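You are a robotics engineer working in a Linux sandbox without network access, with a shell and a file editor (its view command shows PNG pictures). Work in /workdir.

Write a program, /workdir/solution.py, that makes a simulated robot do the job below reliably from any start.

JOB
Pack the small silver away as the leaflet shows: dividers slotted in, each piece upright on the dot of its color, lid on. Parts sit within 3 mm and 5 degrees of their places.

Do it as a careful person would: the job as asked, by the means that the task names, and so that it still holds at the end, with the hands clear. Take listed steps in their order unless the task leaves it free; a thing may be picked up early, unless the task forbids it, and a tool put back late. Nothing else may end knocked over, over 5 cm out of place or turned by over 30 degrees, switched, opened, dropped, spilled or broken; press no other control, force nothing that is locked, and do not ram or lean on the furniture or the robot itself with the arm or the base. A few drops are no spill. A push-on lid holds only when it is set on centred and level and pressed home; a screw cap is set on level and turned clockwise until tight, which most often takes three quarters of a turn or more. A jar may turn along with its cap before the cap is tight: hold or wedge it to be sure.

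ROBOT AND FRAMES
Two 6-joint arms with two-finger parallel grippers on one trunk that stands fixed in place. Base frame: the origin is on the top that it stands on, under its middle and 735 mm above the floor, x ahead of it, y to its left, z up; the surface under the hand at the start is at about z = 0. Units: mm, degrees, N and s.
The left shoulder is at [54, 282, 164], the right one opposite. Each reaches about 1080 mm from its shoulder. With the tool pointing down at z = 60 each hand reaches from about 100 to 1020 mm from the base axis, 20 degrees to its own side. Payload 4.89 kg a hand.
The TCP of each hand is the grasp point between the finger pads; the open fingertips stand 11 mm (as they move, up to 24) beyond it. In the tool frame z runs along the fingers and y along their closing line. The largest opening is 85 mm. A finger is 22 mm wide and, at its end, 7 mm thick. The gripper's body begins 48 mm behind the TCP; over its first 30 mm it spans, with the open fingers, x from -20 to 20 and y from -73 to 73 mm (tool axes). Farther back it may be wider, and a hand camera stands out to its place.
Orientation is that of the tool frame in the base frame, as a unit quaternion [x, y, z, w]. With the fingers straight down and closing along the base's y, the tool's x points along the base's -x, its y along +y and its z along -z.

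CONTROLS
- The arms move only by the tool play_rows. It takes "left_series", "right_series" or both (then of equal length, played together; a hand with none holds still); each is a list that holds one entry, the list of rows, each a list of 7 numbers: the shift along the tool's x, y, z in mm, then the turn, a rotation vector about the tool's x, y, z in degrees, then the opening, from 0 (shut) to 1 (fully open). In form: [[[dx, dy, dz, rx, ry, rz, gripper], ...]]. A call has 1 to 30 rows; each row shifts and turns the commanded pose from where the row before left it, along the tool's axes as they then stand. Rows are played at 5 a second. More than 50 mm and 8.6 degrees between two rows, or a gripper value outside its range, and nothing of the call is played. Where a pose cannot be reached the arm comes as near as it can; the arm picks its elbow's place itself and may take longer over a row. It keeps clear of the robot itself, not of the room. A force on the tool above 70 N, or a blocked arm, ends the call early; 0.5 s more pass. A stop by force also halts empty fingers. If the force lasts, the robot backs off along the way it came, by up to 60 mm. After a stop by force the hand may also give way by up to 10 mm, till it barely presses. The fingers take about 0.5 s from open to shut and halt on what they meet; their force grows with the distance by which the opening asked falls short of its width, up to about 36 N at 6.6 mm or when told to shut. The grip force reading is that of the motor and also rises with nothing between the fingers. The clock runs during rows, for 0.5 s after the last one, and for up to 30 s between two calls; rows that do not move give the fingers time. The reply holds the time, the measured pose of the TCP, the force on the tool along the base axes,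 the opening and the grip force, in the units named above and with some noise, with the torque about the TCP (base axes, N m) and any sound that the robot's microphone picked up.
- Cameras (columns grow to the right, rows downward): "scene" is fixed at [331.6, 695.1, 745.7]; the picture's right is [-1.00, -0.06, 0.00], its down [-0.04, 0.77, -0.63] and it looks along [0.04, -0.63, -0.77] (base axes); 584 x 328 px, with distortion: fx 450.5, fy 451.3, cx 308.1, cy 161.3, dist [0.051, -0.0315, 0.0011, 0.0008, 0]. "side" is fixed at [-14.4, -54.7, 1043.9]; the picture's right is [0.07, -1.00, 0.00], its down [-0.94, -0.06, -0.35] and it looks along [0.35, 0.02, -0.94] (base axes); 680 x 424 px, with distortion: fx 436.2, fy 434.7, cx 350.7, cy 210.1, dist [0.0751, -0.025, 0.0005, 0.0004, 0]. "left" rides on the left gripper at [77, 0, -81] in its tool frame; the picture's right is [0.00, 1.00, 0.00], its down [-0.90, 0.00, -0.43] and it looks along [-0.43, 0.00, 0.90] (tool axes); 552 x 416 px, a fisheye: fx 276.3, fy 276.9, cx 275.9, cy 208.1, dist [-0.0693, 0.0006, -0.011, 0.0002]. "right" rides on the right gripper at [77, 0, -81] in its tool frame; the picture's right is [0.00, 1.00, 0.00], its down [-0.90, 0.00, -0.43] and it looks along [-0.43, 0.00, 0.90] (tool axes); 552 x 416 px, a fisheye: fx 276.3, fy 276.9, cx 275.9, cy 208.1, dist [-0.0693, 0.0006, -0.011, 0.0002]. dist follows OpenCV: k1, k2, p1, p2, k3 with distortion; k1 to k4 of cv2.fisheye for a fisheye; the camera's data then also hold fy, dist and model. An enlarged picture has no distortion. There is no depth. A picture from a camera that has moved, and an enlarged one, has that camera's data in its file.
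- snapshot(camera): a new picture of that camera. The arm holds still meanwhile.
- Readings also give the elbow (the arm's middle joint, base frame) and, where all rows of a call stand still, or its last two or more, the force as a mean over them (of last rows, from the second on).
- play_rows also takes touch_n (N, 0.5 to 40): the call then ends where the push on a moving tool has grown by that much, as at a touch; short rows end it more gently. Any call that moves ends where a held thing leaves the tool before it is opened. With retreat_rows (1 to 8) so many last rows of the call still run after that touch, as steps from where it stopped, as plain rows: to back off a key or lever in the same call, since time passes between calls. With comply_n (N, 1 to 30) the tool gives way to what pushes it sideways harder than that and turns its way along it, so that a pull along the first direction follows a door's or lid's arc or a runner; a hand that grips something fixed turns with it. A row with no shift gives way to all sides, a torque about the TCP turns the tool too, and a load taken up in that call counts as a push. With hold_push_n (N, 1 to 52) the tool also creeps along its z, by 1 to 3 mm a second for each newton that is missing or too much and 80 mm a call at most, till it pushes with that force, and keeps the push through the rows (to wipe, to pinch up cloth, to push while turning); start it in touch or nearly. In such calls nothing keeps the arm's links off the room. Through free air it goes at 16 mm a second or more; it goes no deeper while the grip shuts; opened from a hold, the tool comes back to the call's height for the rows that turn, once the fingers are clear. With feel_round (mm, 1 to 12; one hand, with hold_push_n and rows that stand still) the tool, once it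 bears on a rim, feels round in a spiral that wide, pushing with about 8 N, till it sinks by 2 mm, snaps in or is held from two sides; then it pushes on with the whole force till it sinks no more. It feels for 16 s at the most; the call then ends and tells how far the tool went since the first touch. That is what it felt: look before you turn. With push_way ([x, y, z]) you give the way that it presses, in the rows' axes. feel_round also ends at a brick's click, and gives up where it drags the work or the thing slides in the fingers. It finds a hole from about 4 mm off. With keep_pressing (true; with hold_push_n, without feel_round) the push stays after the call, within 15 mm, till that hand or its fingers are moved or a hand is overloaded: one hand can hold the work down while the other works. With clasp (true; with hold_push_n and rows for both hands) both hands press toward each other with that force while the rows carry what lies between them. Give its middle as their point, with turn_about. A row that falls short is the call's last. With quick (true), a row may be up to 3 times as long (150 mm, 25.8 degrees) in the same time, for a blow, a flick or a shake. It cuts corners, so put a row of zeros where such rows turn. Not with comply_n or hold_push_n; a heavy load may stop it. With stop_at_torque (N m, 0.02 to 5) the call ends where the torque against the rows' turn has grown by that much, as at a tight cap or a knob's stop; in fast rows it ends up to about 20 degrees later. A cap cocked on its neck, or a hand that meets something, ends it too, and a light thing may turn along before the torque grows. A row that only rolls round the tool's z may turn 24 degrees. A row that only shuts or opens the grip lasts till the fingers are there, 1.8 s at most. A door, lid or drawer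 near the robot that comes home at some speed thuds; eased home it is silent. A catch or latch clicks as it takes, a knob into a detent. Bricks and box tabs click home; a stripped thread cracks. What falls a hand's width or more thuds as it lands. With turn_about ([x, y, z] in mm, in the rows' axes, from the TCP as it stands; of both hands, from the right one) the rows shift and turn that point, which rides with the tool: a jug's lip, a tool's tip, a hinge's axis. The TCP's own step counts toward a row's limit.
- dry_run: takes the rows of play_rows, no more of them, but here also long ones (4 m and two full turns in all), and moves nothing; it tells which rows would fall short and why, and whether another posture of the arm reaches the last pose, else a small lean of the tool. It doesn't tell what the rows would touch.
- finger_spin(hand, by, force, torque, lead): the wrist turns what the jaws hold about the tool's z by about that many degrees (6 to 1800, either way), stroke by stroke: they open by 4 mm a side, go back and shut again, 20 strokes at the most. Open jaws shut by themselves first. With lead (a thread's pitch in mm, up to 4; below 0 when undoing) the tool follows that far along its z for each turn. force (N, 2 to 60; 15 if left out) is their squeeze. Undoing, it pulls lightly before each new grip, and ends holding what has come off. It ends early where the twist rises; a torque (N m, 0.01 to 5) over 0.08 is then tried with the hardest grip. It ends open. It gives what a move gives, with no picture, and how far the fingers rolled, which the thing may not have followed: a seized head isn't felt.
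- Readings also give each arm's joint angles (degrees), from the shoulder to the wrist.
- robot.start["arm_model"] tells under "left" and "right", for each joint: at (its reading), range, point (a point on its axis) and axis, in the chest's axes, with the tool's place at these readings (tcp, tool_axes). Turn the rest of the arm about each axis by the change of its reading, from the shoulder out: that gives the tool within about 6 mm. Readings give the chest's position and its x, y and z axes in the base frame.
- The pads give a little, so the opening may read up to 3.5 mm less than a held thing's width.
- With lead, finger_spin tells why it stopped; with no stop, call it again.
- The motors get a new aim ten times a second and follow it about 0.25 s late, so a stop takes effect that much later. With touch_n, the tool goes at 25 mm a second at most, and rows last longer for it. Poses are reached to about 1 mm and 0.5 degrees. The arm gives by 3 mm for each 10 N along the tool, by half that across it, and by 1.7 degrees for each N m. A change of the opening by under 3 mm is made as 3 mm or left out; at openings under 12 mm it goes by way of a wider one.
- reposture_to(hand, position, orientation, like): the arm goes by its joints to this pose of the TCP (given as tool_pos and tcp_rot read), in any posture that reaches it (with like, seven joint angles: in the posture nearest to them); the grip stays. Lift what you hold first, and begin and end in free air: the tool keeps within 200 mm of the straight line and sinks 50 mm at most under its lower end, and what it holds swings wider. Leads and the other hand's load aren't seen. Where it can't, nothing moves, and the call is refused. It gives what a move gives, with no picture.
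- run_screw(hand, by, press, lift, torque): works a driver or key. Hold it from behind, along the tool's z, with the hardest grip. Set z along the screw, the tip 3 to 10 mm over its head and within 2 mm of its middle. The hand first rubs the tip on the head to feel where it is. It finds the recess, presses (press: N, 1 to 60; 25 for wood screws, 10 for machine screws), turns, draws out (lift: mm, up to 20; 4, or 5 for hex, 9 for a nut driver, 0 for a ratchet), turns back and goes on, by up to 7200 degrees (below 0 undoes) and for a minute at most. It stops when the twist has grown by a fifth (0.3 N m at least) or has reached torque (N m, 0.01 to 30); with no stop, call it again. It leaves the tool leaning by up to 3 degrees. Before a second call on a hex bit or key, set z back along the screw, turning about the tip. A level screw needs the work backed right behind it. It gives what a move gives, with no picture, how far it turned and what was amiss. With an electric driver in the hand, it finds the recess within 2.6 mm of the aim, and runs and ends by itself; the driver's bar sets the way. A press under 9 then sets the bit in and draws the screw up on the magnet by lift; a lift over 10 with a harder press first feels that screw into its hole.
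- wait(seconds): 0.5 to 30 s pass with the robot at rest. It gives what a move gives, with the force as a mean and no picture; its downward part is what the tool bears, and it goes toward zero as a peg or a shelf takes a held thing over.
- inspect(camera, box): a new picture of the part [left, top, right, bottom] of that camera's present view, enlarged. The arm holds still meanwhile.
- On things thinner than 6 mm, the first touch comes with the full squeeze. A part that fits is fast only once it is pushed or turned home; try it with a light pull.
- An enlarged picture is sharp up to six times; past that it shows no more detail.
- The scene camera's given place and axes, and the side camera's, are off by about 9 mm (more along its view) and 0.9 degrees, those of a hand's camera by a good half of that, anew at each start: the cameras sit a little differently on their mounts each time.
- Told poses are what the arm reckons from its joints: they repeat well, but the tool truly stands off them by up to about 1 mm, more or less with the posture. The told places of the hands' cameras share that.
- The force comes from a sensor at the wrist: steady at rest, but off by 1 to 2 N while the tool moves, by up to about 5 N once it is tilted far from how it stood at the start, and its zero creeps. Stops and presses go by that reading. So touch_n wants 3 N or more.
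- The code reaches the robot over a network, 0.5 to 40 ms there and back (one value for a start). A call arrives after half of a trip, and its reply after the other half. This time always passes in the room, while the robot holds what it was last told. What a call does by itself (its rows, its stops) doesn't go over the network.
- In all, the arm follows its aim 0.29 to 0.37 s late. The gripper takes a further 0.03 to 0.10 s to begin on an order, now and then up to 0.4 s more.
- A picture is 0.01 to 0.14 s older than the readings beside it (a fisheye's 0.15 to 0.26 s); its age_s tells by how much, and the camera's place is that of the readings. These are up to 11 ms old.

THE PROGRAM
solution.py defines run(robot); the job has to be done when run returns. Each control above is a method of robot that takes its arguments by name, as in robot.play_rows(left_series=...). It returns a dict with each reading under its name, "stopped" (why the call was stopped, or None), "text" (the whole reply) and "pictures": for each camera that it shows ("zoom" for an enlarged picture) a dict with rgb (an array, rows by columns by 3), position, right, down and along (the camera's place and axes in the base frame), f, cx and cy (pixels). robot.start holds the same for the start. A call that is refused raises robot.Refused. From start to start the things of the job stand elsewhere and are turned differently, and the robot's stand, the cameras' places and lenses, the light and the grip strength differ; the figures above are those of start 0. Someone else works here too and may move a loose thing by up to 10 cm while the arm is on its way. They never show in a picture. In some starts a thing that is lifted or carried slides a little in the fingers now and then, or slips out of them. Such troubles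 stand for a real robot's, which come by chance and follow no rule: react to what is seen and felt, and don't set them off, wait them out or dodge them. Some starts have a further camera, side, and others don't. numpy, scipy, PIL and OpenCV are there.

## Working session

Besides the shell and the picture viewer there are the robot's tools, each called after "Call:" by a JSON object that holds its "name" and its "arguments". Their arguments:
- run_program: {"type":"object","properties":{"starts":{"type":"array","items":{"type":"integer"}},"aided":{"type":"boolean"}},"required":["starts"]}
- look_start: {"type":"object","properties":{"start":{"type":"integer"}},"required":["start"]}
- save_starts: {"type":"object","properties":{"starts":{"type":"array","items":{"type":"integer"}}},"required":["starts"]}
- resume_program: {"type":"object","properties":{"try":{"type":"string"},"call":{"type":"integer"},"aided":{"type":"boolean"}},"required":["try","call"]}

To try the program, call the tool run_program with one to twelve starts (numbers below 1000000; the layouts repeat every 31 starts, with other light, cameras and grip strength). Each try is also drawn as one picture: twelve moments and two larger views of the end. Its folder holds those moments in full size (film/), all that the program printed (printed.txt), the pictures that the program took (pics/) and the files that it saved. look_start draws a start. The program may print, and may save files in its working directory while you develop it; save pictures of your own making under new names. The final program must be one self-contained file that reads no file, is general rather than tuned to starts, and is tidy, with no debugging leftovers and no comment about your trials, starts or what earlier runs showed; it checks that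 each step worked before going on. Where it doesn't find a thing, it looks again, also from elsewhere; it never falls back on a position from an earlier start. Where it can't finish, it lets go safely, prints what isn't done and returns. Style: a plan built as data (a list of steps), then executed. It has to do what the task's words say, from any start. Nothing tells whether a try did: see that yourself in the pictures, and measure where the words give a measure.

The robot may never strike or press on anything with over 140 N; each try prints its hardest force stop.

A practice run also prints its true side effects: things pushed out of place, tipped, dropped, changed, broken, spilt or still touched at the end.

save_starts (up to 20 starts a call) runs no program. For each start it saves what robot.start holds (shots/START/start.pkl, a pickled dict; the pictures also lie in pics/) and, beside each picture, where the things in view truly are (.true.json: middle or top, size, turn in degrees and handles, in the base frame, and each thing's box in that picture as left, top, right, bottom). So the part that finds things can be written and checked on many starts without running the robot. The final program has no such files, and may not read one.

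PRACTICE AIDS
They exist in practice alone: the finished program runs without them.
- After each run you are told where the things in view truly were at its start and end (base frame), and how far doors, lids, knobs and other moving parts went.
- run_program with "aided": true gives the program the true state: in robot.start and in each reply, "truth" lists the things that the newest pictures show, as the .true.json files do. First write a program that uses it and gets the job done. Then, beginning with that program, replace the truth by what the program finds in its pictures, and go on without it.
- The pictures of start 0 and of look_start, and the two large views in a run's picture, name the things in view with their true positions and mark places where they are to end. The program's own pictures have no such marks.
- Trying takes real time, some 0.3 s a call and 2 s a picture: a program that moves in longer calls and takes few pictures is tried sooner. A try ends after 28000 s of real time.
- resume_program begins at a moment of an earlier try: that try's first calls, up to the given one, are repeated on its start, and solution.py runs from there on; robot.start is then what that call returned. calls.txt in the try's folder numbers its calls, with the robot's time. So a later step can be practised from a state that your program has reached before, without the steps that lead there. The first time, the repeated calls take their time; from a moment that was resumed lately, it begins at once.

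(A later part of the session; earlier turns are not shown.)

View /workdir/tmp/a.png

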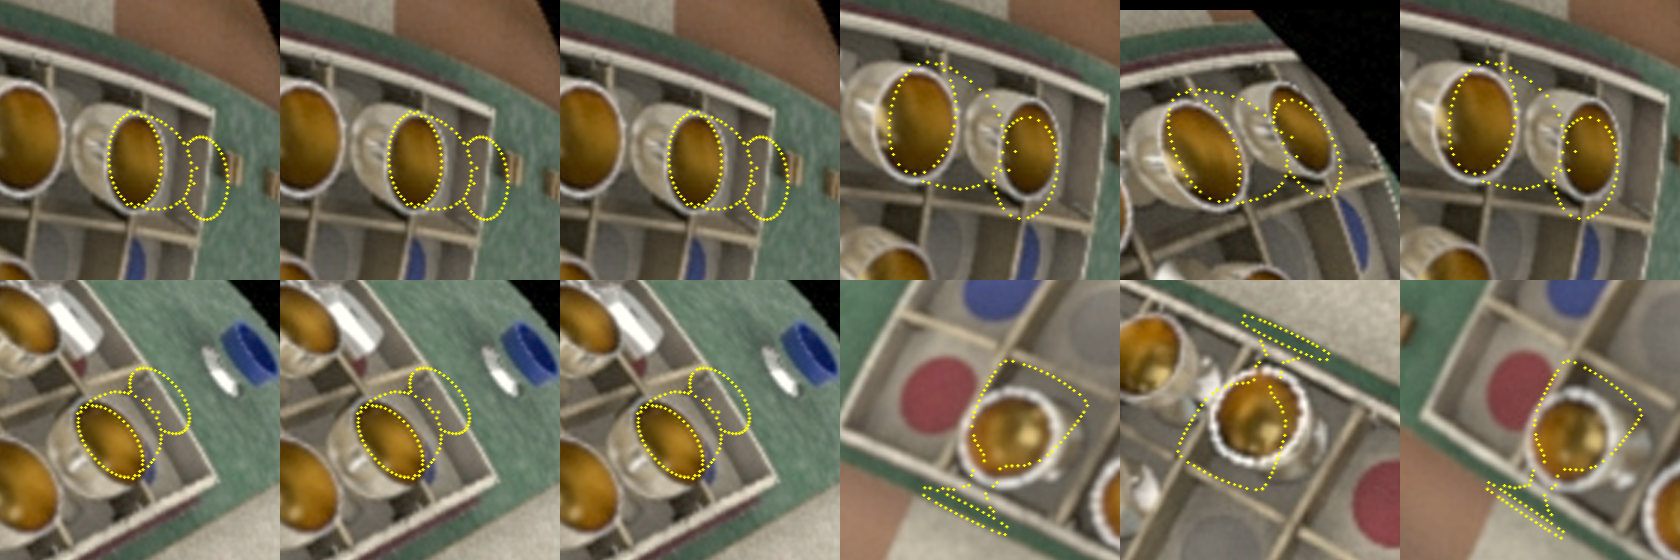

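```bash
cd /workdir && ls && wc -l src/*.py && cat mk.sh && cat src/00_head.py src/10_geom.py
```

```text
base.py
data
dev.py
dev_common.py
drop.py
drop2.py
drop3.py
e1.py
e10.py
e2.py
e3.py
e4.py
e5.py
e6.py
e7.py
e8.py
e9.py
ed.py
lib.py
lidmove.py
log.txt
mk.sh
mo.py
mont.py
pics
ps.py
rep.sh
rs.py
runs
seg.sh
shots
sim.py
solution.py
src
start0
t1.py
t10.py
t11.py
t12.py
t13.py
t14.py
t15.py
t16.py
t17.py
t18.py
t19.py
t2.py
t20.py
t21.py
t22.py
t23.py
t24.py
t25.py
t26.py
t27.py
t28.py
t29.py
t3.py
t30.py
t31.py
t32.py
t33.py
t34.py
t35.py
t36.py
t4.py
t5.py
t6.py
t7.py
t8.py
t9.py
tmp
unused.py
util.py
vf.py
vf2.py
    29 src/00_head.py
    97 src/10_geom.py
    61 src/20_arm.py
   149 src/25_shape.py
   217 src/30_cam.py
   190 src/40_rig.py
    96 src/50_box.py
   311 src/55_models.py
   195 src/57_find.py
   424 src/60_cell.py
   564 src/70_hands.py
   159 src/80_job.py
  2492 total
#!/bin/bash
cat src/*.py dev_common.py dev.py "$@" > solution.py
"""Packs the box of small silver: dividers, cups, pepper pots, salt cellars, lid.

Lengths are in mm and angles in degrees. A pose is a 4 x 4 matrix in the base frame.
"""
import contextlib
import functools
import itertools
from collections import Counter
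from dataclasses import dataclass, replace

import cv2
import numpy as np
from scipy import ndimage
from scipy.optimize import least_squares
from scipy.spatial.distance import cdist
from scipy.spatial.transform import Rotation

HANDS = ("left", "right")
UP = np.array([0.0, 0.0, 1.0])


class Trouble(Exception):
    """A step did not work out; it may be tried again."""


class NoWay(Trouble):
    """The arm can't get to a pose, and has not moved."""


# ---------------------------------------------------------------- geometry

def unit(v):
    v = np.asarray(v, float)
    return v / (np.linalg.norm(v, axis=-1, keepdims=True) + 1e-12)


def spin(vector):
    """Rotation matrix of a rotation vector."""
    return Rotation.from_rotvec(vector, degrees=True).as_matrix()


def turn_of(matrix):
    """Rotation vector of a rotation matrix."""
    return Rotation.from_matrix(matrix).as_rotvec(degrees=True)


def rot_x(angle):
    return spin([angle, 0, 0])


def rot_y(angle):
    return spin([0, angle, 0])


def rot_z(angle):
    return spin([0, 0, angle])


def pose_of(position=(0, 0, 0), axes=None):
    pose = np.eye(4)
    pose[:3, 3] = position
    if axes is not None:
        pose[:3, :3] = axes
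    return pose


def inverse(pose):
    return pose_of(-pose[:3, :3].T @ pose[:3, 3], pose[:3, :3].T)


def apply(pose, points):
    return np.asarray(points, float) @ pose[:3, :3].T + pose[:3, 3]


def shifted(pose, shift):
    return pose_of(pose[:3, 3] + shift, pose[:3, :3])


def nudged(pose, step):
    """The pose after a shift and a turn (six numbers) along its own axes."""
    return pose @ pose_of(step[:3], spin(step[3:]))


def between(a, b, share):
    turn = turn_of(a[:3, :3].T @ b[:3, :3])
    return pose_of(a[:3, 3] + share * (b[:3, 3] - a[:3, 3]), a[:3, :3] @ spin(share * turn))


def apart(a, b):
    """Distance and angle between two poses."""
    return np.linalg.norm(a[:3, 3] - b[:3, 3]), np.linalg.norm(turn_of(a[:3, :3].T @ b[:3, :3]))


def angle_between(a, b):
    return np.degrees(np.arccos(np.clip(unit(a) @ unit(b), -1, 1)))


def wrap(angle):
    return (angle + 180) % 360 - 180


def heading(angle):
    return np.array([np.cos(np.radians(angle)), np.sin(np.radians(angle)), 0.0])


def yaw_of(pose):
    return np.degrees(np.arctan2(pose[1, 0], pose[0, 0]))


def tipping(axis):
    """The shortest rotation that takes straight up to this axis."""
    pivot = np.cross(UP, axis)
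    if np.linalg.norm(pivot) < 1e-9:
        pivot = np.array([1.0, 0.0, 0.0])
    return spin(unit(pivot) * angle_between(UP, axis))


def levelled(pose):
    """The same pose of a round piece, rolled about its axis till its y is level."""
    axis = pose[:3, 2]
    return pose_of(pose[:3, 3], rot_z(np.degrees(np.arctan2(axis[1], axis[0]))) @ rot_y(angle_between(axis, UP)))


LEVEL, DOWN = np.eye(3), rot_y(180)
```

```bash
cd /workdir && cat src/20_arm.py src/25_shape.py src/30_cam.py
```

```text
# ---------------------------------------------------------------- the arms

ARM_FOOT = {"left": np.array([60.0, 420.0, 0.0]), "right": np.array([60.0, -420.0, 0.0])}
MIRROR = {"left": np.array([1.0, -1.0, 1.0]), "right": np.ones(3)}
SHOULDER_Z, UPPER_ARM, FOREARM, WRIST_ASIDE, WRIST_LINK, TOOL_LENGTH = 164, 425, 392, 134, 100, 242
JOINT_LOW = np.array([-170, -95, 2, -66, -170, -175]) + 2.0
JOINT_HIGH = np.array([170, 112, 164, 273, 170, 175]) - 2.0


def skeleton(hand, joints):
    """Points along the arm, its sideways axis and the tool's poses, for rows of joint angles."""
    q = np.radians(np.atleast_2d(joints)).T
    ahead = np.stack([np.cos(q[0]), np.sin(q[0]), 0 * q[0]], 1)
    aside = np.stack([-np.sin(q[0]), np.cos(q[0]), 0 * q[0]], 1)

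    def mix(angle, a, b):
        return np.cos(angle)[:, None] * a + np.sin(angle)[:, None] * b

    pitch = q[1] + q[2] - q[3]
    link, below = mix(pitch, ahead, -UP), mix(pitch, -UP, -ahead)
    tool_z, across = mix(q[4], aside, below), mix(q[4], -below, aside)
    tool_x, tool_y = mix(q[5], -link, across), mix(q[5], across, link)
    shoulder = ARM_FOOT["right"] + SHOULDER_Z * UP + 0 * ahead
    elbow = shoulder + UPPER_ARM * mix(q[1], UP, ahead)
    wrist = elbow + FOREARM * mix(q[1] + q[2], UP, ahead)
    knuckle = wrist + WRIST_ASIDE * aside + WRIST_LINK * link
    m = MIRROR[hand]
    tool = np.tile(np.eye(4), (len(ahead), 1, 1))
    tool[:, :3] = np.stack([tool_x, tool_y * m[1], tool_z, knuckle + TOOL_LENGTH * tool_z], 2) * m[:, None]
    return shoulder * m, elbow * m, wrist * m, knuckle * m, aside * m, tool


def tool_poses(hand, joints):
    return skeleton(hand, joints)[-1]


def solve_joints(hand, poses, posture):
    """Joint angles for tool poses, NaN where out of reach. The posture is (shoulder, wrist), each +1 or -1."""
    poses = np.reshape(poses, (-1, 4, 4))
    m = MIRROR[hand]
    tool_x, tool_z = poses[:, :3, 0] * m, poses[:, :3, 2] * m
    knuckle = poses[:, :3, 3] * m - TOOL_LENGTH * tool_z - ARM_FOOT["right"] - SHOULDER_Z * UP
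    with np.errstate(invalid="ignore"):
        forward = posture[0] * np.sqrt(knuckle[:, 0] ** 2 + knuckle[:, 1] ** 2 - WRIST_ASIDE ** 2)
        q0 = np.arctan2(knuckle[:, 1], knuckle[:, 0]) - np.arctan2(WRIST_ASIDE, forward)
        ahead = np.stack([np.cos(q0), np.sin(q0), 0 * q0], 1)
        aside = np.cross(UP, ahead)
        q4 = posture[1] * np.arccos(np.clip((tool_z * aside).sum(1), -1, 1))
        pitch = np.arctan2(-posture[1] * (tool_z * ahead).sum(1), -posture[1] * tool_z[:, 2])
        link = np.cos(pitch)[:, None] * ahead - np.sin(pitch)[:, None] * UP
        q5 = np.arctan2((tool_x * np.cross(link, tool_z)).sum(1), -(tool_x * link).sum(1))
        out, up = forward - WRIST_LINK * np.cos(pitch), knuckle[:, 2] + WRIST_LINK * np.sin(pitch)
        q2 = np.arccos((out ** 2 + up ** 2 - UPPER_ARM ** 2 - FOREARM ** 2) / (2 * UPPER_ARM * FOREARM))
        q1 = np.arctan2(out, up) - np.arctan2(FOREARM * np.sin(q2), UPPER_ARM + FOREARM * np.cos(q2))
    joints = np.degrees(np.stack([q0, q1, q2, q1 + q2 - pitch, q4, q5], 1))
    middle = (JOINT_LOW + JOINT_HIGH) / 2
    joints = middle + wrap(joints - middle)
    joints[~((joints >= JOINT_LOW) & (joints <= JOINT_HIGH)).all(1)] = np.nan
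    return joints


# ---------------------------------------------------------------- shapes and clearances

FULL_OPENING = 85.0
NO_LOAD = np.zeros((0, 4))
PARKED = np.array([-160.0, -12.0, 112.0, 100.0, 90.0, 0.0])


def fingertip(opening):
    """How far the fingertips stand beyond the TCP."""
    return 24.3 - 57.15 * (0.996 - np.sqrt(1 - (opening / 114.3 - 0.087) ** 2))


def beads(a, b, radius, gap=1.0):
    """Balls (x, y, z, radius) in a row from a to b."""
    count = int(np.ceil(np.linalg.norm(np.subtract(b, a)) / (gap * radius))) + 1
    return np.c_[np.linspace(a, b, count), np.full(count, radius)]


def hand_balls(opening):
    """The gripper with its camera as balls in the tool frame."""
    tip, pad = fingertip(opening), opening / 2
    knee = 69 + 4 * opening / FULL_OPENING
    balls = [beads((0, 0, -120), (0, 0, -220), 40, 0.7), beads((0, -18, -78), (0, 18, -78), 25),
             beads((0, -12, -60), (0, 12, -60), 15), beads((45, 0, -122), (70, 0, -108), 9, 1.5),
             [(81, 0, -98, 20)]]
    for side in (-1, 1):
        balls += [beads((-43, 8 * side, -88), (-43, 8 * side, -112), 14, 1.7)]
        for x in (-8, 0, 8):
            balls += [beads((x, side * (pad + 3.5), tip - 3.2), (x, side * (pad + 3.5), tip - 34), 3.7, 2.1)]
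        for x in (-5, 5):
            heel = (1.3 * x, side * (pad + 25), tip - 50)
            balls += [beads((x, side * (pad + 8), tip - 11), (x, side * (pad + 8), tip - 36), 5.5, 1.6),
                      beads((1.3 * x, side * (pad + 6), tip - 45), heel, 8, 1.4),
                      beads(heel, (1.6 * x, side * (knee - 8), -76), 9, 1.6)]
    return np.concatenate(balls)


def arm_rods(hand, joints):
    """The arm's links as rods (ends, ends, radius), from the foot to the wrist."""
    shoulder, elbow, wrist, knuckle, aside, tool = skeleton(hand, joints)
    bend = wrist + WRIST_ASIDE * aside
    return [(shoulder - 100 * UP, shoulder + 15 * UP, 62), (shoulder + 38 * aside, shoulder + 158 * aside, 60),
            (shoulder + 138 * aside, elbow + 138 * aside, 50), (elbow + 27 * aside, elbow + 147 * aside, 57),
            (elbow + 7 * aside, wrist + 7 * aside, 40), (wrist - 13 * aside, wrist + 127 * aside, 41),
            (bend + 0.1 * (bend - knuckle), knuckle, 41),
            (knuckle - 25 * tool[:, :3, 2], knuckle + 40 * tool[:, :3, 2], 41)]


def rod_balls(rods, count):
    share = np.linspace(0, 1, count)[None, :, None]
    centres = np.concatenate([a[:, None] + share * (b - a)[:, None] for a, b, _ in rods], 1)
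    return centres, np.repeat([radius for _, _, radius in rods], count)


@dataclass
class Rod:
    a: np.ndarray
    b: np.ndarray
    radius: float

    def distance(self, points):
        along = np.subtract(self.b, self.a)
        offset = points - self.a
        share = np.clip((offset * along).sum(-1) / ((along * along).sum(-1) + 1e-9), 0, 1)
        return np.linalg.norm(offset - share[..., None] * along, axis=-1) - self.radius

    def contours(self):
        return np.linspace(self.a, self.b)


@dataclass
class Block:
    pose: np.ndarray
    size: tuple

    def distance(self, points):
        beyond = np.abs(apply(inverse(self.pose), points)) - np.divide(self.size, 2)
        return np.linalg.norm(np.maximum(beyond, 0), axis=-1) + np.minimum(beyond.max(-1), 0)

    def contours(self):
        """Points along its edges."""
        pairs = itertools.combinations(np.array(list(itertools.product((-0.5, 0.5), repeat=3))) * self.size, 2)
        return apply(self.pose, np.concatenate([beads(a, b, 1.4)[:, :3] for a, b in pairs if (a != b).sum() == 1]))


@dataclass
class Drum:
    pose: np.ndarray
    radius: float
    height: float

    def distance(self, points):
        local = apply(inverse(self.pose), points)
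        out = np.hypot(local[..., 0], local[..., 1]) - self.radius
        over = np.abs(local[..., 2] - self.height / 2) - self.height / 2
        return np.hypot(np.maximum(out, 0), np.maximum(over, 0)) + np.minimum(np.maximum(out, over), 0)

    def contours(self):
        """Points all over its side."""
        ring = self.radius * np.array([heading(angle) for angle in range(0, 360, 5)])
        return apply(self.pose, np.concatenate([ring + z * UP for z in np.arange(self.height, -1, -4)]))


TRUNK = [Drum(pose_of(), 51, 66), Block(pose_of((-18, 0, 84)), (190, 50, 38)),
         Rod(np.array([0.0, 0.0, 100.0]), np.array([-240.0, 0.0, 1000.0]), 19)]
TRUNK += [Drum(pose_of(ARM_FOOT[hand]), 76, 40) for hand in HANDS]
TRUNK_BALLS = np.concatenate([beads((-90, 0, 84), (55, 0, 84), 30), [(0, 0, 30, 52)], beads(TRUNK[2].a, TRUNK[2].b, 21)]
                             + [[(*ARM_FOOT[hand], 76)] for hand in HANDS])


def placed(pose, balls):
    return np.c_[apply(pose, balls[:, :3]), balls[:, 3]]


def other_than(hand):
    return HANDS[1 - HANDS.index(hand)]


def balls_at(poses, balls):
    return np.einsum("nij,kj->nki", poses[:, :3, :3], balls[:, :3]) + poses[:, None, :3, 3]


def gap_to(solids, centres, radii):
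    """For each row of balls, the least gap to any of the solids."""
    gap = np.full(len(centres), 999.0)
    for solid in solids:
        gap = np.minimum(gap, (solid.distance(centres) - radii).min(1, initial=999))
    return gap


def own_gap(hand, joints, other_joints, load=NO_LOAD):
    """The room to spare between this arm, with the load's balls at its tool, and the rest of the robot."""
    rods = arm_rods(hand, joints)
    own = [Rod(a[:, None], b[:, None], radius) for a, b, radius in rods]
    other = [Rod(a[0], b[0], radius) for a, b, radius in arm_rods(other_than(hand), other_joints)]
    other.append(Rod(*apply(tool_poses(other_than(hand), other_joints)[0], [(0, 0, -200), (0, 0, -60)]), 55))
    grip, held = ((balls_at(tool_poses(hand, joints), balls), balls[:, 3]) for balls in (HAND_HULL, load))
    wrist, links = rod_balls(rods[5:], 4), rod_balls(rods[2:5], 9)
    return np.min([gap_to(other + own[:3] + own[4:5], *grip) - 22, gap_to(TRUNK[2:3], *grip) - 10,
                   gap_to(other + own[:5], *held) - 10,
                   gap_to(other + own[:2] + TRUNK[2:3], *wrist) - 16, gap_to(other + TRUNK[2:3], *links) - 20], 0)


HAND_HULL = np.concatenate(
    [beads((0, 0, -120), (0, 0, -220), 41), [(81, 0, -98, 20), (-43, 0, -92, 18), (0, 0, -75, 30)]]
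    + [beads((0, 47 * side, 4), (0, 51 * side, -25), 11) for side in (-1, 1)]
    + [beads((0, 62 * side, -40), (0, 58 * side, -76), 16) for side in (-1, 1)])


# ---------------------------------------------------------------- cameras

NOMINAL_MOUNT = pose_of((77, 0, -81), rot_y(-25.5) @ rot_z(90))


@dataclass
class Lens:
    focal: np.ndarray
    centre: np.ndarray
    fisheye: np.ndarray = None

    @staticmethod
    def of(picture):
        return Lens(np.array([picture["f"], picture.get("fy", picture["f"])]),
                    np.array([picture["cx"], picture["cy"]]),
                    picture["dist"] if picture.get("model") == "fisheye" else None)

    def bent(self, angle):
        return angle * np.polyval([*self.fisheye[::-1], 1], angle ** 2)

    def pixels(self, local):
        """Pixels of points given in the camera's axes; what it can't see lands far outside."""
        if self.fisheye is None:
            flat = local[..., :2] / np.maximum(local[..., 2:], 1e-3)
        else:
            off = np.hypot(local[..., :1], local[..., 1:2]) + 1e-9
            angle = np.arctan2(off, local[..., 2:])
            flat = local[..., :2] / off * np.where(angle < 1.08, self.bent(angle), 9)
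        return np.clip(self.centre + self.focal * flat, -9000, 9000)

    def rays(self, pixels):
        flat = (np.asarray(pixels, float) - self.centre) / self.focal
        if self.fisheye is None:
            return unit(np.concatenate([flat, np.ones_like(flat[..., :1])], -1))
        off = np.linalg.norm(flat, axis=-1, keepdims=True) + 1e-9
        angles = np.linspace(0, 1.25, 500)
        angle = np.interp(off, self.bent(angles), angles)
        return np.concatenate([flat / off * np.sin(angle), np.cos(angle)], -1)


def sample(image, pixels):
    """The image's values at an array of pixels with at least two axes before the last."""
    grid = np.asarray(pixels, np.float32)
    flat = grid.reshape(len(grid), -1, 2)
    values = cv2.remap(image, flat[..., 0], flat[..., 1], cv2.INTER_LINEAR, borderMode=cv2.BORDER_CONSTANT)
    return values.reshape(grid.shape[:-1] + image.shape[2:])


class View:
    """A picture from a hand's camera with the camera's pose. `in_the_way` holds the robot's parts as balls."""

    def __init__(self, picture, hand, tool, correction, balance, in_the_way):
        self.hand, self.lens = hand, Lens.of(picture)
        self.rgb = (picture["rgb"] * balance).astype(np.float32)
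        axes = Rotation.from_matrix(np.array([picture["right"], picture["down"], picture["along"]]).T).as_matrix()
        self.tool = pose_of(tool[:3, 3], axes @ NOMINAL_MOUNT[:3, :3].T)
        self.correct(correction)
        self.open_view = self.free_pixels(in_the_way)

    def correct(self, correction):
        self.correction = correction
        self.pose = nudged(self.tool @ NOMINAL_MOUNT, correction)
        self.eye, self.to_camera = self.pose[:3, 3], inverse(self.pose)

    def free_pixels(self, balls):
        """1 where neither the robot itself nor the lens's rim is in the way."""
        height, width = self.rgb.shape[:2]
        columns, rows = np.meshgrid(np.arange(1.5, width, 4), np.arange(1.5, height, 4))
        rays = self.lens.rays(np.dstack([columns, rows]))
        centres = apply(self.to_camera, balls[:, :3])
        ranges = np.linalg.norm(centres, axis=1)
        far = ranges > balls[:, 3] + 25
        limit = np.sqrt(1 - ((balls[far, 3] + 2.5) / ranges[far]) ** 2)
        free = (rays @ unit(centres[far]).T < limit).all(-1) & (rays[..., 2] > 0.49)
        free = cv2.resize(free.astype(np.float32), (width, height), interpolation=cv2.INTER_LINEAR)
        free[[0, -1]] = free[:, [0, -1]] = 0
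        return free

    def pixels(self, points):
        return self.lens.pixels(apply(self.to_camera, points))

    def scale(self, point):
        """Pixels for each mm at this point."""
        return self.lens.focal[0] / np.linalg.norm(point - self.eye)

    def sees(self, points):
        return sample(self.open_view, self.pixels(points)[None])[0] > 0.99

    def colours(self, points):
        return sample(self.rgb, self.pixels(points)[None])[0]


@dataclass
class Chart:
    """A level grid of places on which pictures are laid out as seen from straight above."""
    low: tuple
    high: tuple
    step: float

    def places(self, z):
        x, y = np.meshgrid(*[np.arange(a, b, self.step) for a, b in zip(self.low, self.high)])
        return np.dstack([x, y, np.full_like(x, z, dtype=float)])

    def place(self, column, row, z):
        return np.array([self.low[0] + column * self.step, self.low[1] + row * self.step, z])

    def lay_out(self, view, z, image=None):
        pixels = view.pixels(self.places(z))
        return sample(view.rgb if image is None else image, pixels), sample(view.open_view, pixels) > 0.99


# ---------------------------------------------------------------- fitting outlines to pictures

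@dataclass
class Edges:
    """Points on a thing's edges, a direction along each edge, and a direction across it.

    The picture's colour, weighed by `tint`, falls in the direction `out`; without a tint any change counts."""
    points: np.ndarray
    along: np.ndarray
    out: np.ndarray
    tint: np.ndarray

    @staticmethod
    def of(points, along, out, tint=(0, 0, 0)):
        return Edges(*[np.broadcast_to(np.asarray(v, float), np.shape(points)) for v in (points, along, out, tint)])

    @staticmethod
    def join(parts):
        return Edges(*[np.concatenate(column) for column in zip(*[vars(part).values() for part in parts])])

    def only(self, keep):
        return Edges(*[column[keep] for column in vars(self).values()])


BRIGHT = np.ones(3) / 3


def circle_edges(centre, radius, tint, count=36):
    angles = np.arange(count) * 2 * np.pi / count
    out = np.c_[np.cos(angles), np.sin(angles), np.zeros(count)]
    return Edges.of(np.add(centre, radius * out), np.cross(UP, out), out, tint)


def line_edges(a, b, out, tint=(0, 0, 0), spacing=4.0):
    count = max(2, int(np.linalg.norm(np.subtract(b, a)) / spacing))
    return Edges.of(np.linspace(a, b, 2 * count + 1)[1::2], unit(np.subtract(b, a)), out, tint)


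@dataclass
class Sighting:
    """Where a view shows edge points of a thing: a pixel and a normal for each."""
    view: View
    edges: Edges
    pixels: np.ndarray
    normals: np.ndarray
    scale: np.ndarray
    sought: int

    def misses(self, pose):
        """How far the points lie off the edges that were seen, in mm, with the thing at this pose."""
        return ((self.view.pixels(apply(pose, self.edges.points)) - self.pixels) * self.normals).sum(1) / self.scale


def seek_edges(view, pose, edges, reach, least=0.07):
    """Looks up to `reach` mm to either side of each edge point for the edge in the picture."""
    points = apply(pose, edges.points)
    pixels = view.pixels(points)
    if len(points) == 0:
        return Sighting(view, edges, pixels, pixels, np.zeros(0), 0)
    along = unit(view.pixels(points + edges.along @ pose[:3, :3].T) - pixels)
    normals = along[:, ::-1] * (1, -1)
    normals *= np.sign(((view.pixels(points + edges.out @ pose[:3, :3].T) - pixels) * normals).sum(1))[:, None]
    scale = view.lens.focal[0] / np.linalg.norm(points - view.eye, axis=1)
    span = int(np.ceil(reach * np.median(scale))) + 4
    steps = np.arange(-span, span + 1.0)
    across = pixels[:, None] + steps[:, None] * normals[:, None]
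    shown = (sample(view.open_view, across[:, [span - 3, span, span + 3]]) > 0.99).all(1)
    width = np.clip(0.5 * np.median(scale), 1, 3)
    strip = np.mean([sample(view.rgb, across + k * width * along[:, None]) for k in (-1, -0.5, 0, 0.5, 1)], 0)
    fall = -3 * ndimage.gaussian_filter1d(strip, 1.1, axis=1, order=1, mode="nearest")
    tinted = np.abs(edges.tint).sum(1, keepdims=True) > 0
    score = np.where(tinted, np.einsum("nsc,nc->ns", fall, edges.tint), np.linalg.norm(fall, axis=2) / 1.7)
    score = score / (strip.mean((1, 2))[:, None] + 15) * (sample(view.open_view, across) > 0.99)
    best = 1 + (score * (1 - 0.5 * (steps / span) ** 2))[:, 1:-1].argmax(1)
    before, peak, after = (score[np.arange(len(best)), best + k] for k in (-1, 0, 1))
    offset = steps[best] + np.clip((after - before) / (2 * (2 * peak - before - after) + 1e-9), -0.5, 0.5)
    keep = shown & (peak > least) & (peak >= np.maximum(before, after)) & (np.abs(offset) < span - 2)
    found = pixels + offset[:, None] * normals
    return Sighting(view, edges.only(keep), found[keep], normals[keep], scale[keep], int(shown.sum()))


def fit_pose(views, pose, edges_for, slack, reaches, axes=None):
    """Moves the pose till the thing's edges meet those in the views; also gives the share of edges that do.

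    `slack` tells how freely the pose may go along and about the axes (its own if left out), 0 for not at all."""
    slack = np.asarray(slack, float)
    free = slack > 0
    step = np.zeros(6)
    frame = pose if axes is None else pose_of(pose[:3, 3], axes)
    offset = inverse(frame) @ pose
    for reach in reaches:
        now = nudged(frame, step) @ offset
        sightings = [seek_edges(view, now, edges_for(view, now), reach) for view in views]

        def misses(values):
            step[free] = values
            trial = nudged(frame, step) @ offset
            return np.concatenate([s.misses(trial) for s in sightings] + [0.3 * values / slack[free]])

        step[free] = least_squares(misses, step[free].copy(), loss="cauchy", f_scale=max(0.15, reach / 5),
                                   x_scale=slack[free], max_nfev=25).x
    now = nudged(frame, step) @ offset
    met = sum((np.abs(s.misses(now)) < np.maximum(0.45, 0.9 / s.scale)).sum() for s in sightings)
    return now, met / max(20, sum(s.sought for s in sightings))
```

```bash
cd /workdir && cat src/40_rig.py src/50_box.py
```

```text
# ---------------------------------------------------------------- driving the robot

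POSTURE = (1, 1)
READY = np.array([0.0, -12.0, 104.0, 92.0, 90.0, 0.0])


def line(a, b, stride=30.0, swing=6.0):
    """Poses on the straight way from a (left out) to b."""
    distance, angle = apart(a, b)
    count = int(max(1, np.ceil(distance / stride), np.ceil(angle / swing)))
    return [between(a, b, (k + 1) / count) for k in range(count)]


def joint_steps(hand, corners, stride, swing):
    """Joint angles along straight legs between the corners, the first one included."""
    steps = [corners[:1]]
    for a, b in zip(corners, corners[1:]):
        probe = tool_poses(hand, np.linspace(a, b, 9))
        distance, angle = np.max([apart(p, q) for p, q in zip(probe, probe[1:])], 0) * 8
        count = int(np.ceil(max(distance / stride, angle / swing, np.abs(b - a).max() / swing, 1)))
        steps.append(np.linspace(a, b, count + 1)[1:])
    return np.concatenate(steps)


class Arm:
    """One arm: its readings, the pose it was last sent to, and its camera."""

    def __init__(self, robot, hand):
        self.robot, self.hand, self.reading = robot, hand, robot.start
        self.lens = Lens.of(robot.start["pictures"][hand])
        self.frame = np.array(robot.start["pictures"][hand]["rgb"].shape[1::-1])
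        self.correction, self.balance, self.other = np.zeros(6), np.ones(3), None
        self.aim, self.jaw, self.settled, self.dropped = self.pose, 1.0, True, False
        self.outlook = View(robot.start["pictures"][hand], hand, self.pose, self.correction, self.balance,
                            placed(self.pose, hand_balls(FULL_OPENING))).open_view

    def note(self, reply):
        self.reading = self.other.reading = reply

    def read(self, name):
        return np.array(self.reading[f"{self.hand}_{name}"], float)

    @property
    def pose(self):
        return pose_of(self.read("tool_pos"), Rotation.from_quat(self.read("tcp_rot")).as_matrix())

    @property
    def joints(self):
        return np.delete(self.read("joint angles"), 2)

    @property
    def opening(self):
        return float(self.read("opening"))

    @property
    def mount(self):
        return nudged(NOMINAL_MOUNT, self.correction)

    def series(self, poses):
        steps = [inverse(a) @ b for a, b in zip([self.aim, *poses], poses)]
        return {f"{self.hand}_series": [[[*s[:3, 3].tolist(), *turn_of(s[:3, :3]).tolist(), self.jaw] for s in steps]]}

    def can_follow(self, poses):
        """Asks the robot whether it would get through these poses."""
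        poses = poses[::-1][::int(np.ceil(len(poses) / 30))][::-1]
        try:
            return "fall short" not in self.robot.dry_run(**self.series(poses))["text"]
        except self.robot.Refused:
            return False

    def play(self, poses, **options):
        """Goes through the poses. Gives True if a touch that was asked for ended the move."""
        self.settled = False
        for first in range(0, len(poses), 30):
            part = poses[first:first + 30]
            self.note(self.robot.play_rows(**self.series(part), **options))
            why = self.reading["stopped"]
            self.aim = self.pose if why or "hold_push_n" in options else part[-1]
            if why and "as was asked" in why:
                return True
            if why:
                self.dropped = self.other.dropped = "left the" in why or "slipped" in why
                raise Trouble(f"the {self.hand} arm was {why}")
        return False

    def slide(self, pose, stride=30.0, **options):
        return self.play(line(self.aim, pose, stride), **options)

    def settle(self):
        """Lets the arm come to rest in free air and takes its pose from the readings."""
        if not self.settled:
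            self.note(self.robot.wait(seconds=0.5))
            self.aim, self.settled = self.pose, True

    def go_exactly(self, pose):
        for attempt in range(3):
            self.settle()
            distance, angle = apart(self.aim, pose)
            if distance < 0.3 and angle < 0.15:
                return
            if distance > 6 and attempt > 0:
                raise Trouble(f"the {self.hand} arm does not get to its pose")
            self.slide(pose)
        self.settle()

    def set_jaw(self, opening):
        """The opening for the moves to come."""
        self.jaw = float(np.clip(opening / FULL_OPENING, 0, 1))

    def grip(self, opening):
        self.set_jaw(opening)
        self.play([self.aim] * 2)
        return self.opening

    def view_of(self, picture, depth=np.inf):
        """The picture as a view, in which the robot's parts within this depth count as being in the way."""
        links = [beads(a[0], b[0], radius + 6) for arm in (self, self.other)
                 for a, b, radius in arm_rods(arm.hand, arm.joints)]
        parts = np.concatenate([placed(self.pose, hand_balls(self.opening)), TRUNK_BALLS, *links])
        near = np.linalg.norm(parts[:, :3] - (self.pose @ self.mount)[:3, 3], axis=1) - parts[:, 3] < depth
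        return View(picture, self.hand, self.pose, self.correction, self.balance, parts[near])

    def snapshot(self):
        self.settle()
        return self.view_of(self.robot.snapshot(camera=self.hand)["pictures"][self.hand])

    def close_up(self, points):
        """An enlarged picture that takes in these points as far as the camera sees them."""
        self.settle()
        local = apply(inverse(self.pose @ self.mount), points)
        offsets = np.clip(self.lens.pixels(local), 0, self.frame) - self.lens.centre
        low, high = offsets.min(0) - 2, offsets.max(0) + 2
        shrink = min(1, 0.92 * self.lens.focal[0] / np.linalg.norm(np.maximum(np.abs(low), np.abs(high))))
        low, high = (np.clip(self.lens.centre + shrink * corner, 0, self.frame) for corner in (low, high))
        if (high - low).min() < 12:
            return self.snapshot()
        picture = self.robot.inspect(camera=self.hand, box=[int(v) for v in (*low, *high)])["pictures"]["zoom"]
        return self.view_of(picture, np.linalg.norm(local, axis=1).max())


def ball_points(centre, radius):
    """Points all round a ball."""
    ways = np.array([way for way in itertools.product((-1, 0, 1), repeat=3) if any(way)])
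    return np.add(centre, radius * unit(ways))


def room_gap(hand, joints, balls, solids):
    """The least gap between the solids and the arm with these balls at its tool, for rows of joint angles."""
    links = rod_balls(arm_rods(hand, joints)[4:], 5)
    return np.minimum(gap_to(solids, balls_at(tool_poses(hand, joints), balls), balls[:, 3]),
                      gap_to(solids, *links) - 5)


def find_way(hand, start, goal, other_joints, balls, load, solids, seed=0):
    """Corners of a way through free air, in joint angles: straight, or by way of one or two higher poses."""
    def gaps(joints):
        return np.c_[own_gap(hand, joints, other_joints, load), room_gap(hand, joints, np.r_[balls, load], solids)]

    needed = np.minimum(gaps(np.array([start, goal])).min(0) - 1, (0, 4))

    def is_free(a, b):
        return bool((gaps(joint_steps(hand, np.array([a, b]), 14, 5)) >= needed).all())

    if seed == 0 and is_free(start, goal):
        return np.array([start, goal])
    if min(start[0], goal[0]) < READY[0] - 100 and max(start[0], goal[0]) > READY[0]:
        legs = [find_way(hand, a, b, other_joints, balls, load, solids, seed)
                for a, b in ((start, READY), (READY, goal))]
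        return None if any(leg is None for leg in legs) else np.r_[legs[0], legs[1][1:]]
    random = np.random.default_rng(seed)
    shares = random.uniform(-0.1, 1.1, (400, 1)) + random.normal(0, 0.15, (400, 6))
    poses = tool_poses(hand, start + np.clip(shares, -0.1, 1.1) * (goal - start))
    spread = np.linspace(0.15, 1, 400)[:, None]
    poses[:, :3, 3] += spread * (random.normal(0, 110, (400, 3)) * (1, 1, 0.5) + (40, 0, 130))
    stops = solve_joints(hand, poses, POSTURE)
    stops = stops[~np.isnan(stops).any(1) & (np.abs(stops[:, 4] - 90) < 75)]
    stops = np.r_[stops[(gaps(stops) >= needed).all(1)][:80], [READY]]
    from_start, to_goal = [], []
    for stop in stops:
        early, late = is_free(start, stop), is_free(stop, goal)
        if early and late:
            return np.array([start, stop, goal])
        for a, b in [(stop, b) for b in to_goal[-4:] if early] + [(a, stop) for a in from_start[-4:] if late]:
            if is_free(a, b):
                return np.array([start, a, b, goal])
        from_start += [stop] * early
        to_goal += [stop] * late
    return None


# ---------------------------------------------------------------- the box
# Its frame lies in the middle of its floor, with y along its length.

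MAT_Z, FLOOR_Z, RIM_HEIGHT, BOX_INSIDE, DOT_RADIUS = 8.0, 20.0, 25.4, (116.0, 290.0), 20.0
FLOOR_COLOUR = np.array([200, 190, 165])
DOTS = np.array([(60.0 * i, 58.0 * j, 0.0) for j in range(-2, 3) for i in (-0.5, 0.5)])
DOT_EDGES = Edges.join([circle_edges(dot, DOT_RADIUS, -BRIGHT) for dot in DOTS])
TABLE = Chart((-110, -640), (640, 560), 2.0)


def rectangle_edges(half_x, half_y, z, tint=(0, 0, 0), spacing=4.0):
    sides = [((s * half_x, 5 - half_y, z), (s * half_x, half_y - 5, z), (s, 0, 0)) for s in (-1, 1)]
    sides += [((5 - half_x, s * half_y, z), (half_x - 5, s * half_y, z), (0, s, 0)) for s in (-1, 1)]
    return Edges.join([line_edges(*side, tint, spacing) for side in sides])


RIM_EDGES = rectangle_edges(BOX_INSIDE[0] / 2, BOX_INSIDE[1] / 2, RIM_HEIGHT, -BRIGHT)
BOX_EDGES = Edges.join([DOT_EDGES, RIM_EDGES])


def stencil(chart, yaw, reach):
    """The x and y of a square patch of the chart in the frame of a thing turned by yaw."""
    ticks = np.arange(-int(reach / chart.step), int(reach / chart.step) + 1) * chart.step
    return np.moveaxis(np.dstack(np.meshgrid(ticks, ticks)) @ rot_z(yaw)[:2, :2], 2, 0)


def correlate(image, kernel):
    return cv2.filter2D(image.astype(np.float32), -1, kernel.astype(np.float32), borderType=cv2.BORDER_CONSTANT)


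def floor_pattern(x, y):
    """Which of these places belong to the empty box's floor, and which are pale."""
    to_dot = np.min([np.hypot(x - dot[0], y - dot[1]) for dot in DOTS], 0)
    return (np.abs(x) < 52) & (np.abs(y) < 139), to_dot > DOT_RADIUS


def rim_pattern(x, y):
    """Which of these places lie on or just outside the box's rim, and which are pale."""
    out = np.maximum(np.abs(x) - BOX_INSIDE[0] / 2, np.abs(y) - BOX_INSIDE[1] / 2)
    return (out > -1) & (out < 11), out < 5


def spot_box(view, pattern, height, yaws):
    """The box's rough pose by a pattern at this height above its floor, or None."""
    colours, shown = TABLE.lay_out(view, FLOOR_Z + height)
    pale = np.log(colours.min(2) + 10)
    pale = np.clip(pale - cv2.GaussianBlur(pale, (0, 0), 20 / TABLE.step), -0.25, 0.25) * shown
    best = (0.55, None)
    for yaw in yaws:
        inside, light = pattern(*stencil(TABLE, yaw, 175))
        kernel = (light - light[inside].mean()) * inside
        score = correlate(pale, kernel) / np.sqrt((correlate(pale ** 2, inside) + 10) * (kernel ** 2).sum())
        row, column = np.unravel_index(score.argmax(), score.shape)
        if score[row, column] > best[0]:
            best = (score[row, column], pose_of(TABLE.place(column, row, FLOOR_Z), rot_z(yaw)))
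    return best[1]


def calibrate(views, box):
    """Finds how the camera truly sits on its hand, and the box's pose, from views of the dots."""
    sightings = []
    for view in views:
        seen, share = fit_pose([view], box, lambda *_: DOT_EDGES, (12, 12, 12, 1, 1, 2), (9, 9, 9, 5, 3, 1.5))
        if share > 0.5:
            sightings.append(seek_edges(view, seen, DOT_EDGES, 1.2))
    if len(sightings) < 4:
        raise Trouble("too few views show the dots")

    def box_at(values):
        return nudged(box, [*values[6:9], 0, 0, values[9]])

    def misses(values):
        for sighting in sightings:
            sighting.view.correct(values[:6].copy())
        height = box_at(values)[2, 3] - FLOOR_Z
        return np.concatenate([0.1 * s.misses(box_at(values)) for s in sightings] + [values[:3] / 100, [0.3 * height]])

    fit = least_squares(misses, np.r_[views[0].correction, np.zeros(4)], loss="soft_l1", f_scale=0.1)
    if 10 * np.median(np.abs(fit.fun)) > 0.45:
        raise Trouble("the views of the dots do not agree")
    return fit.x[:6], box_at(fit.x)


def read_dots(view, box):
    """The floor's colour, and for each dot the kind of piece that belongs on it."""
    def colour(places):
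        return np.median(view.colours(apply(box, places)), 0)

    floor = colour([(0, y, 0) for y in range(-120, 121, 8)])
    kinds = []
    for dot in DOTS:
        red, green, blue = colour(dot + circle_edges((0, 0, 0), 8, BRIGHT).points) / floor
        kinds.append("pepper pot" if red > 1.6 * green else "salt cellar" if blue > 1.6 * green else "cup")
    return floor, kinds
```

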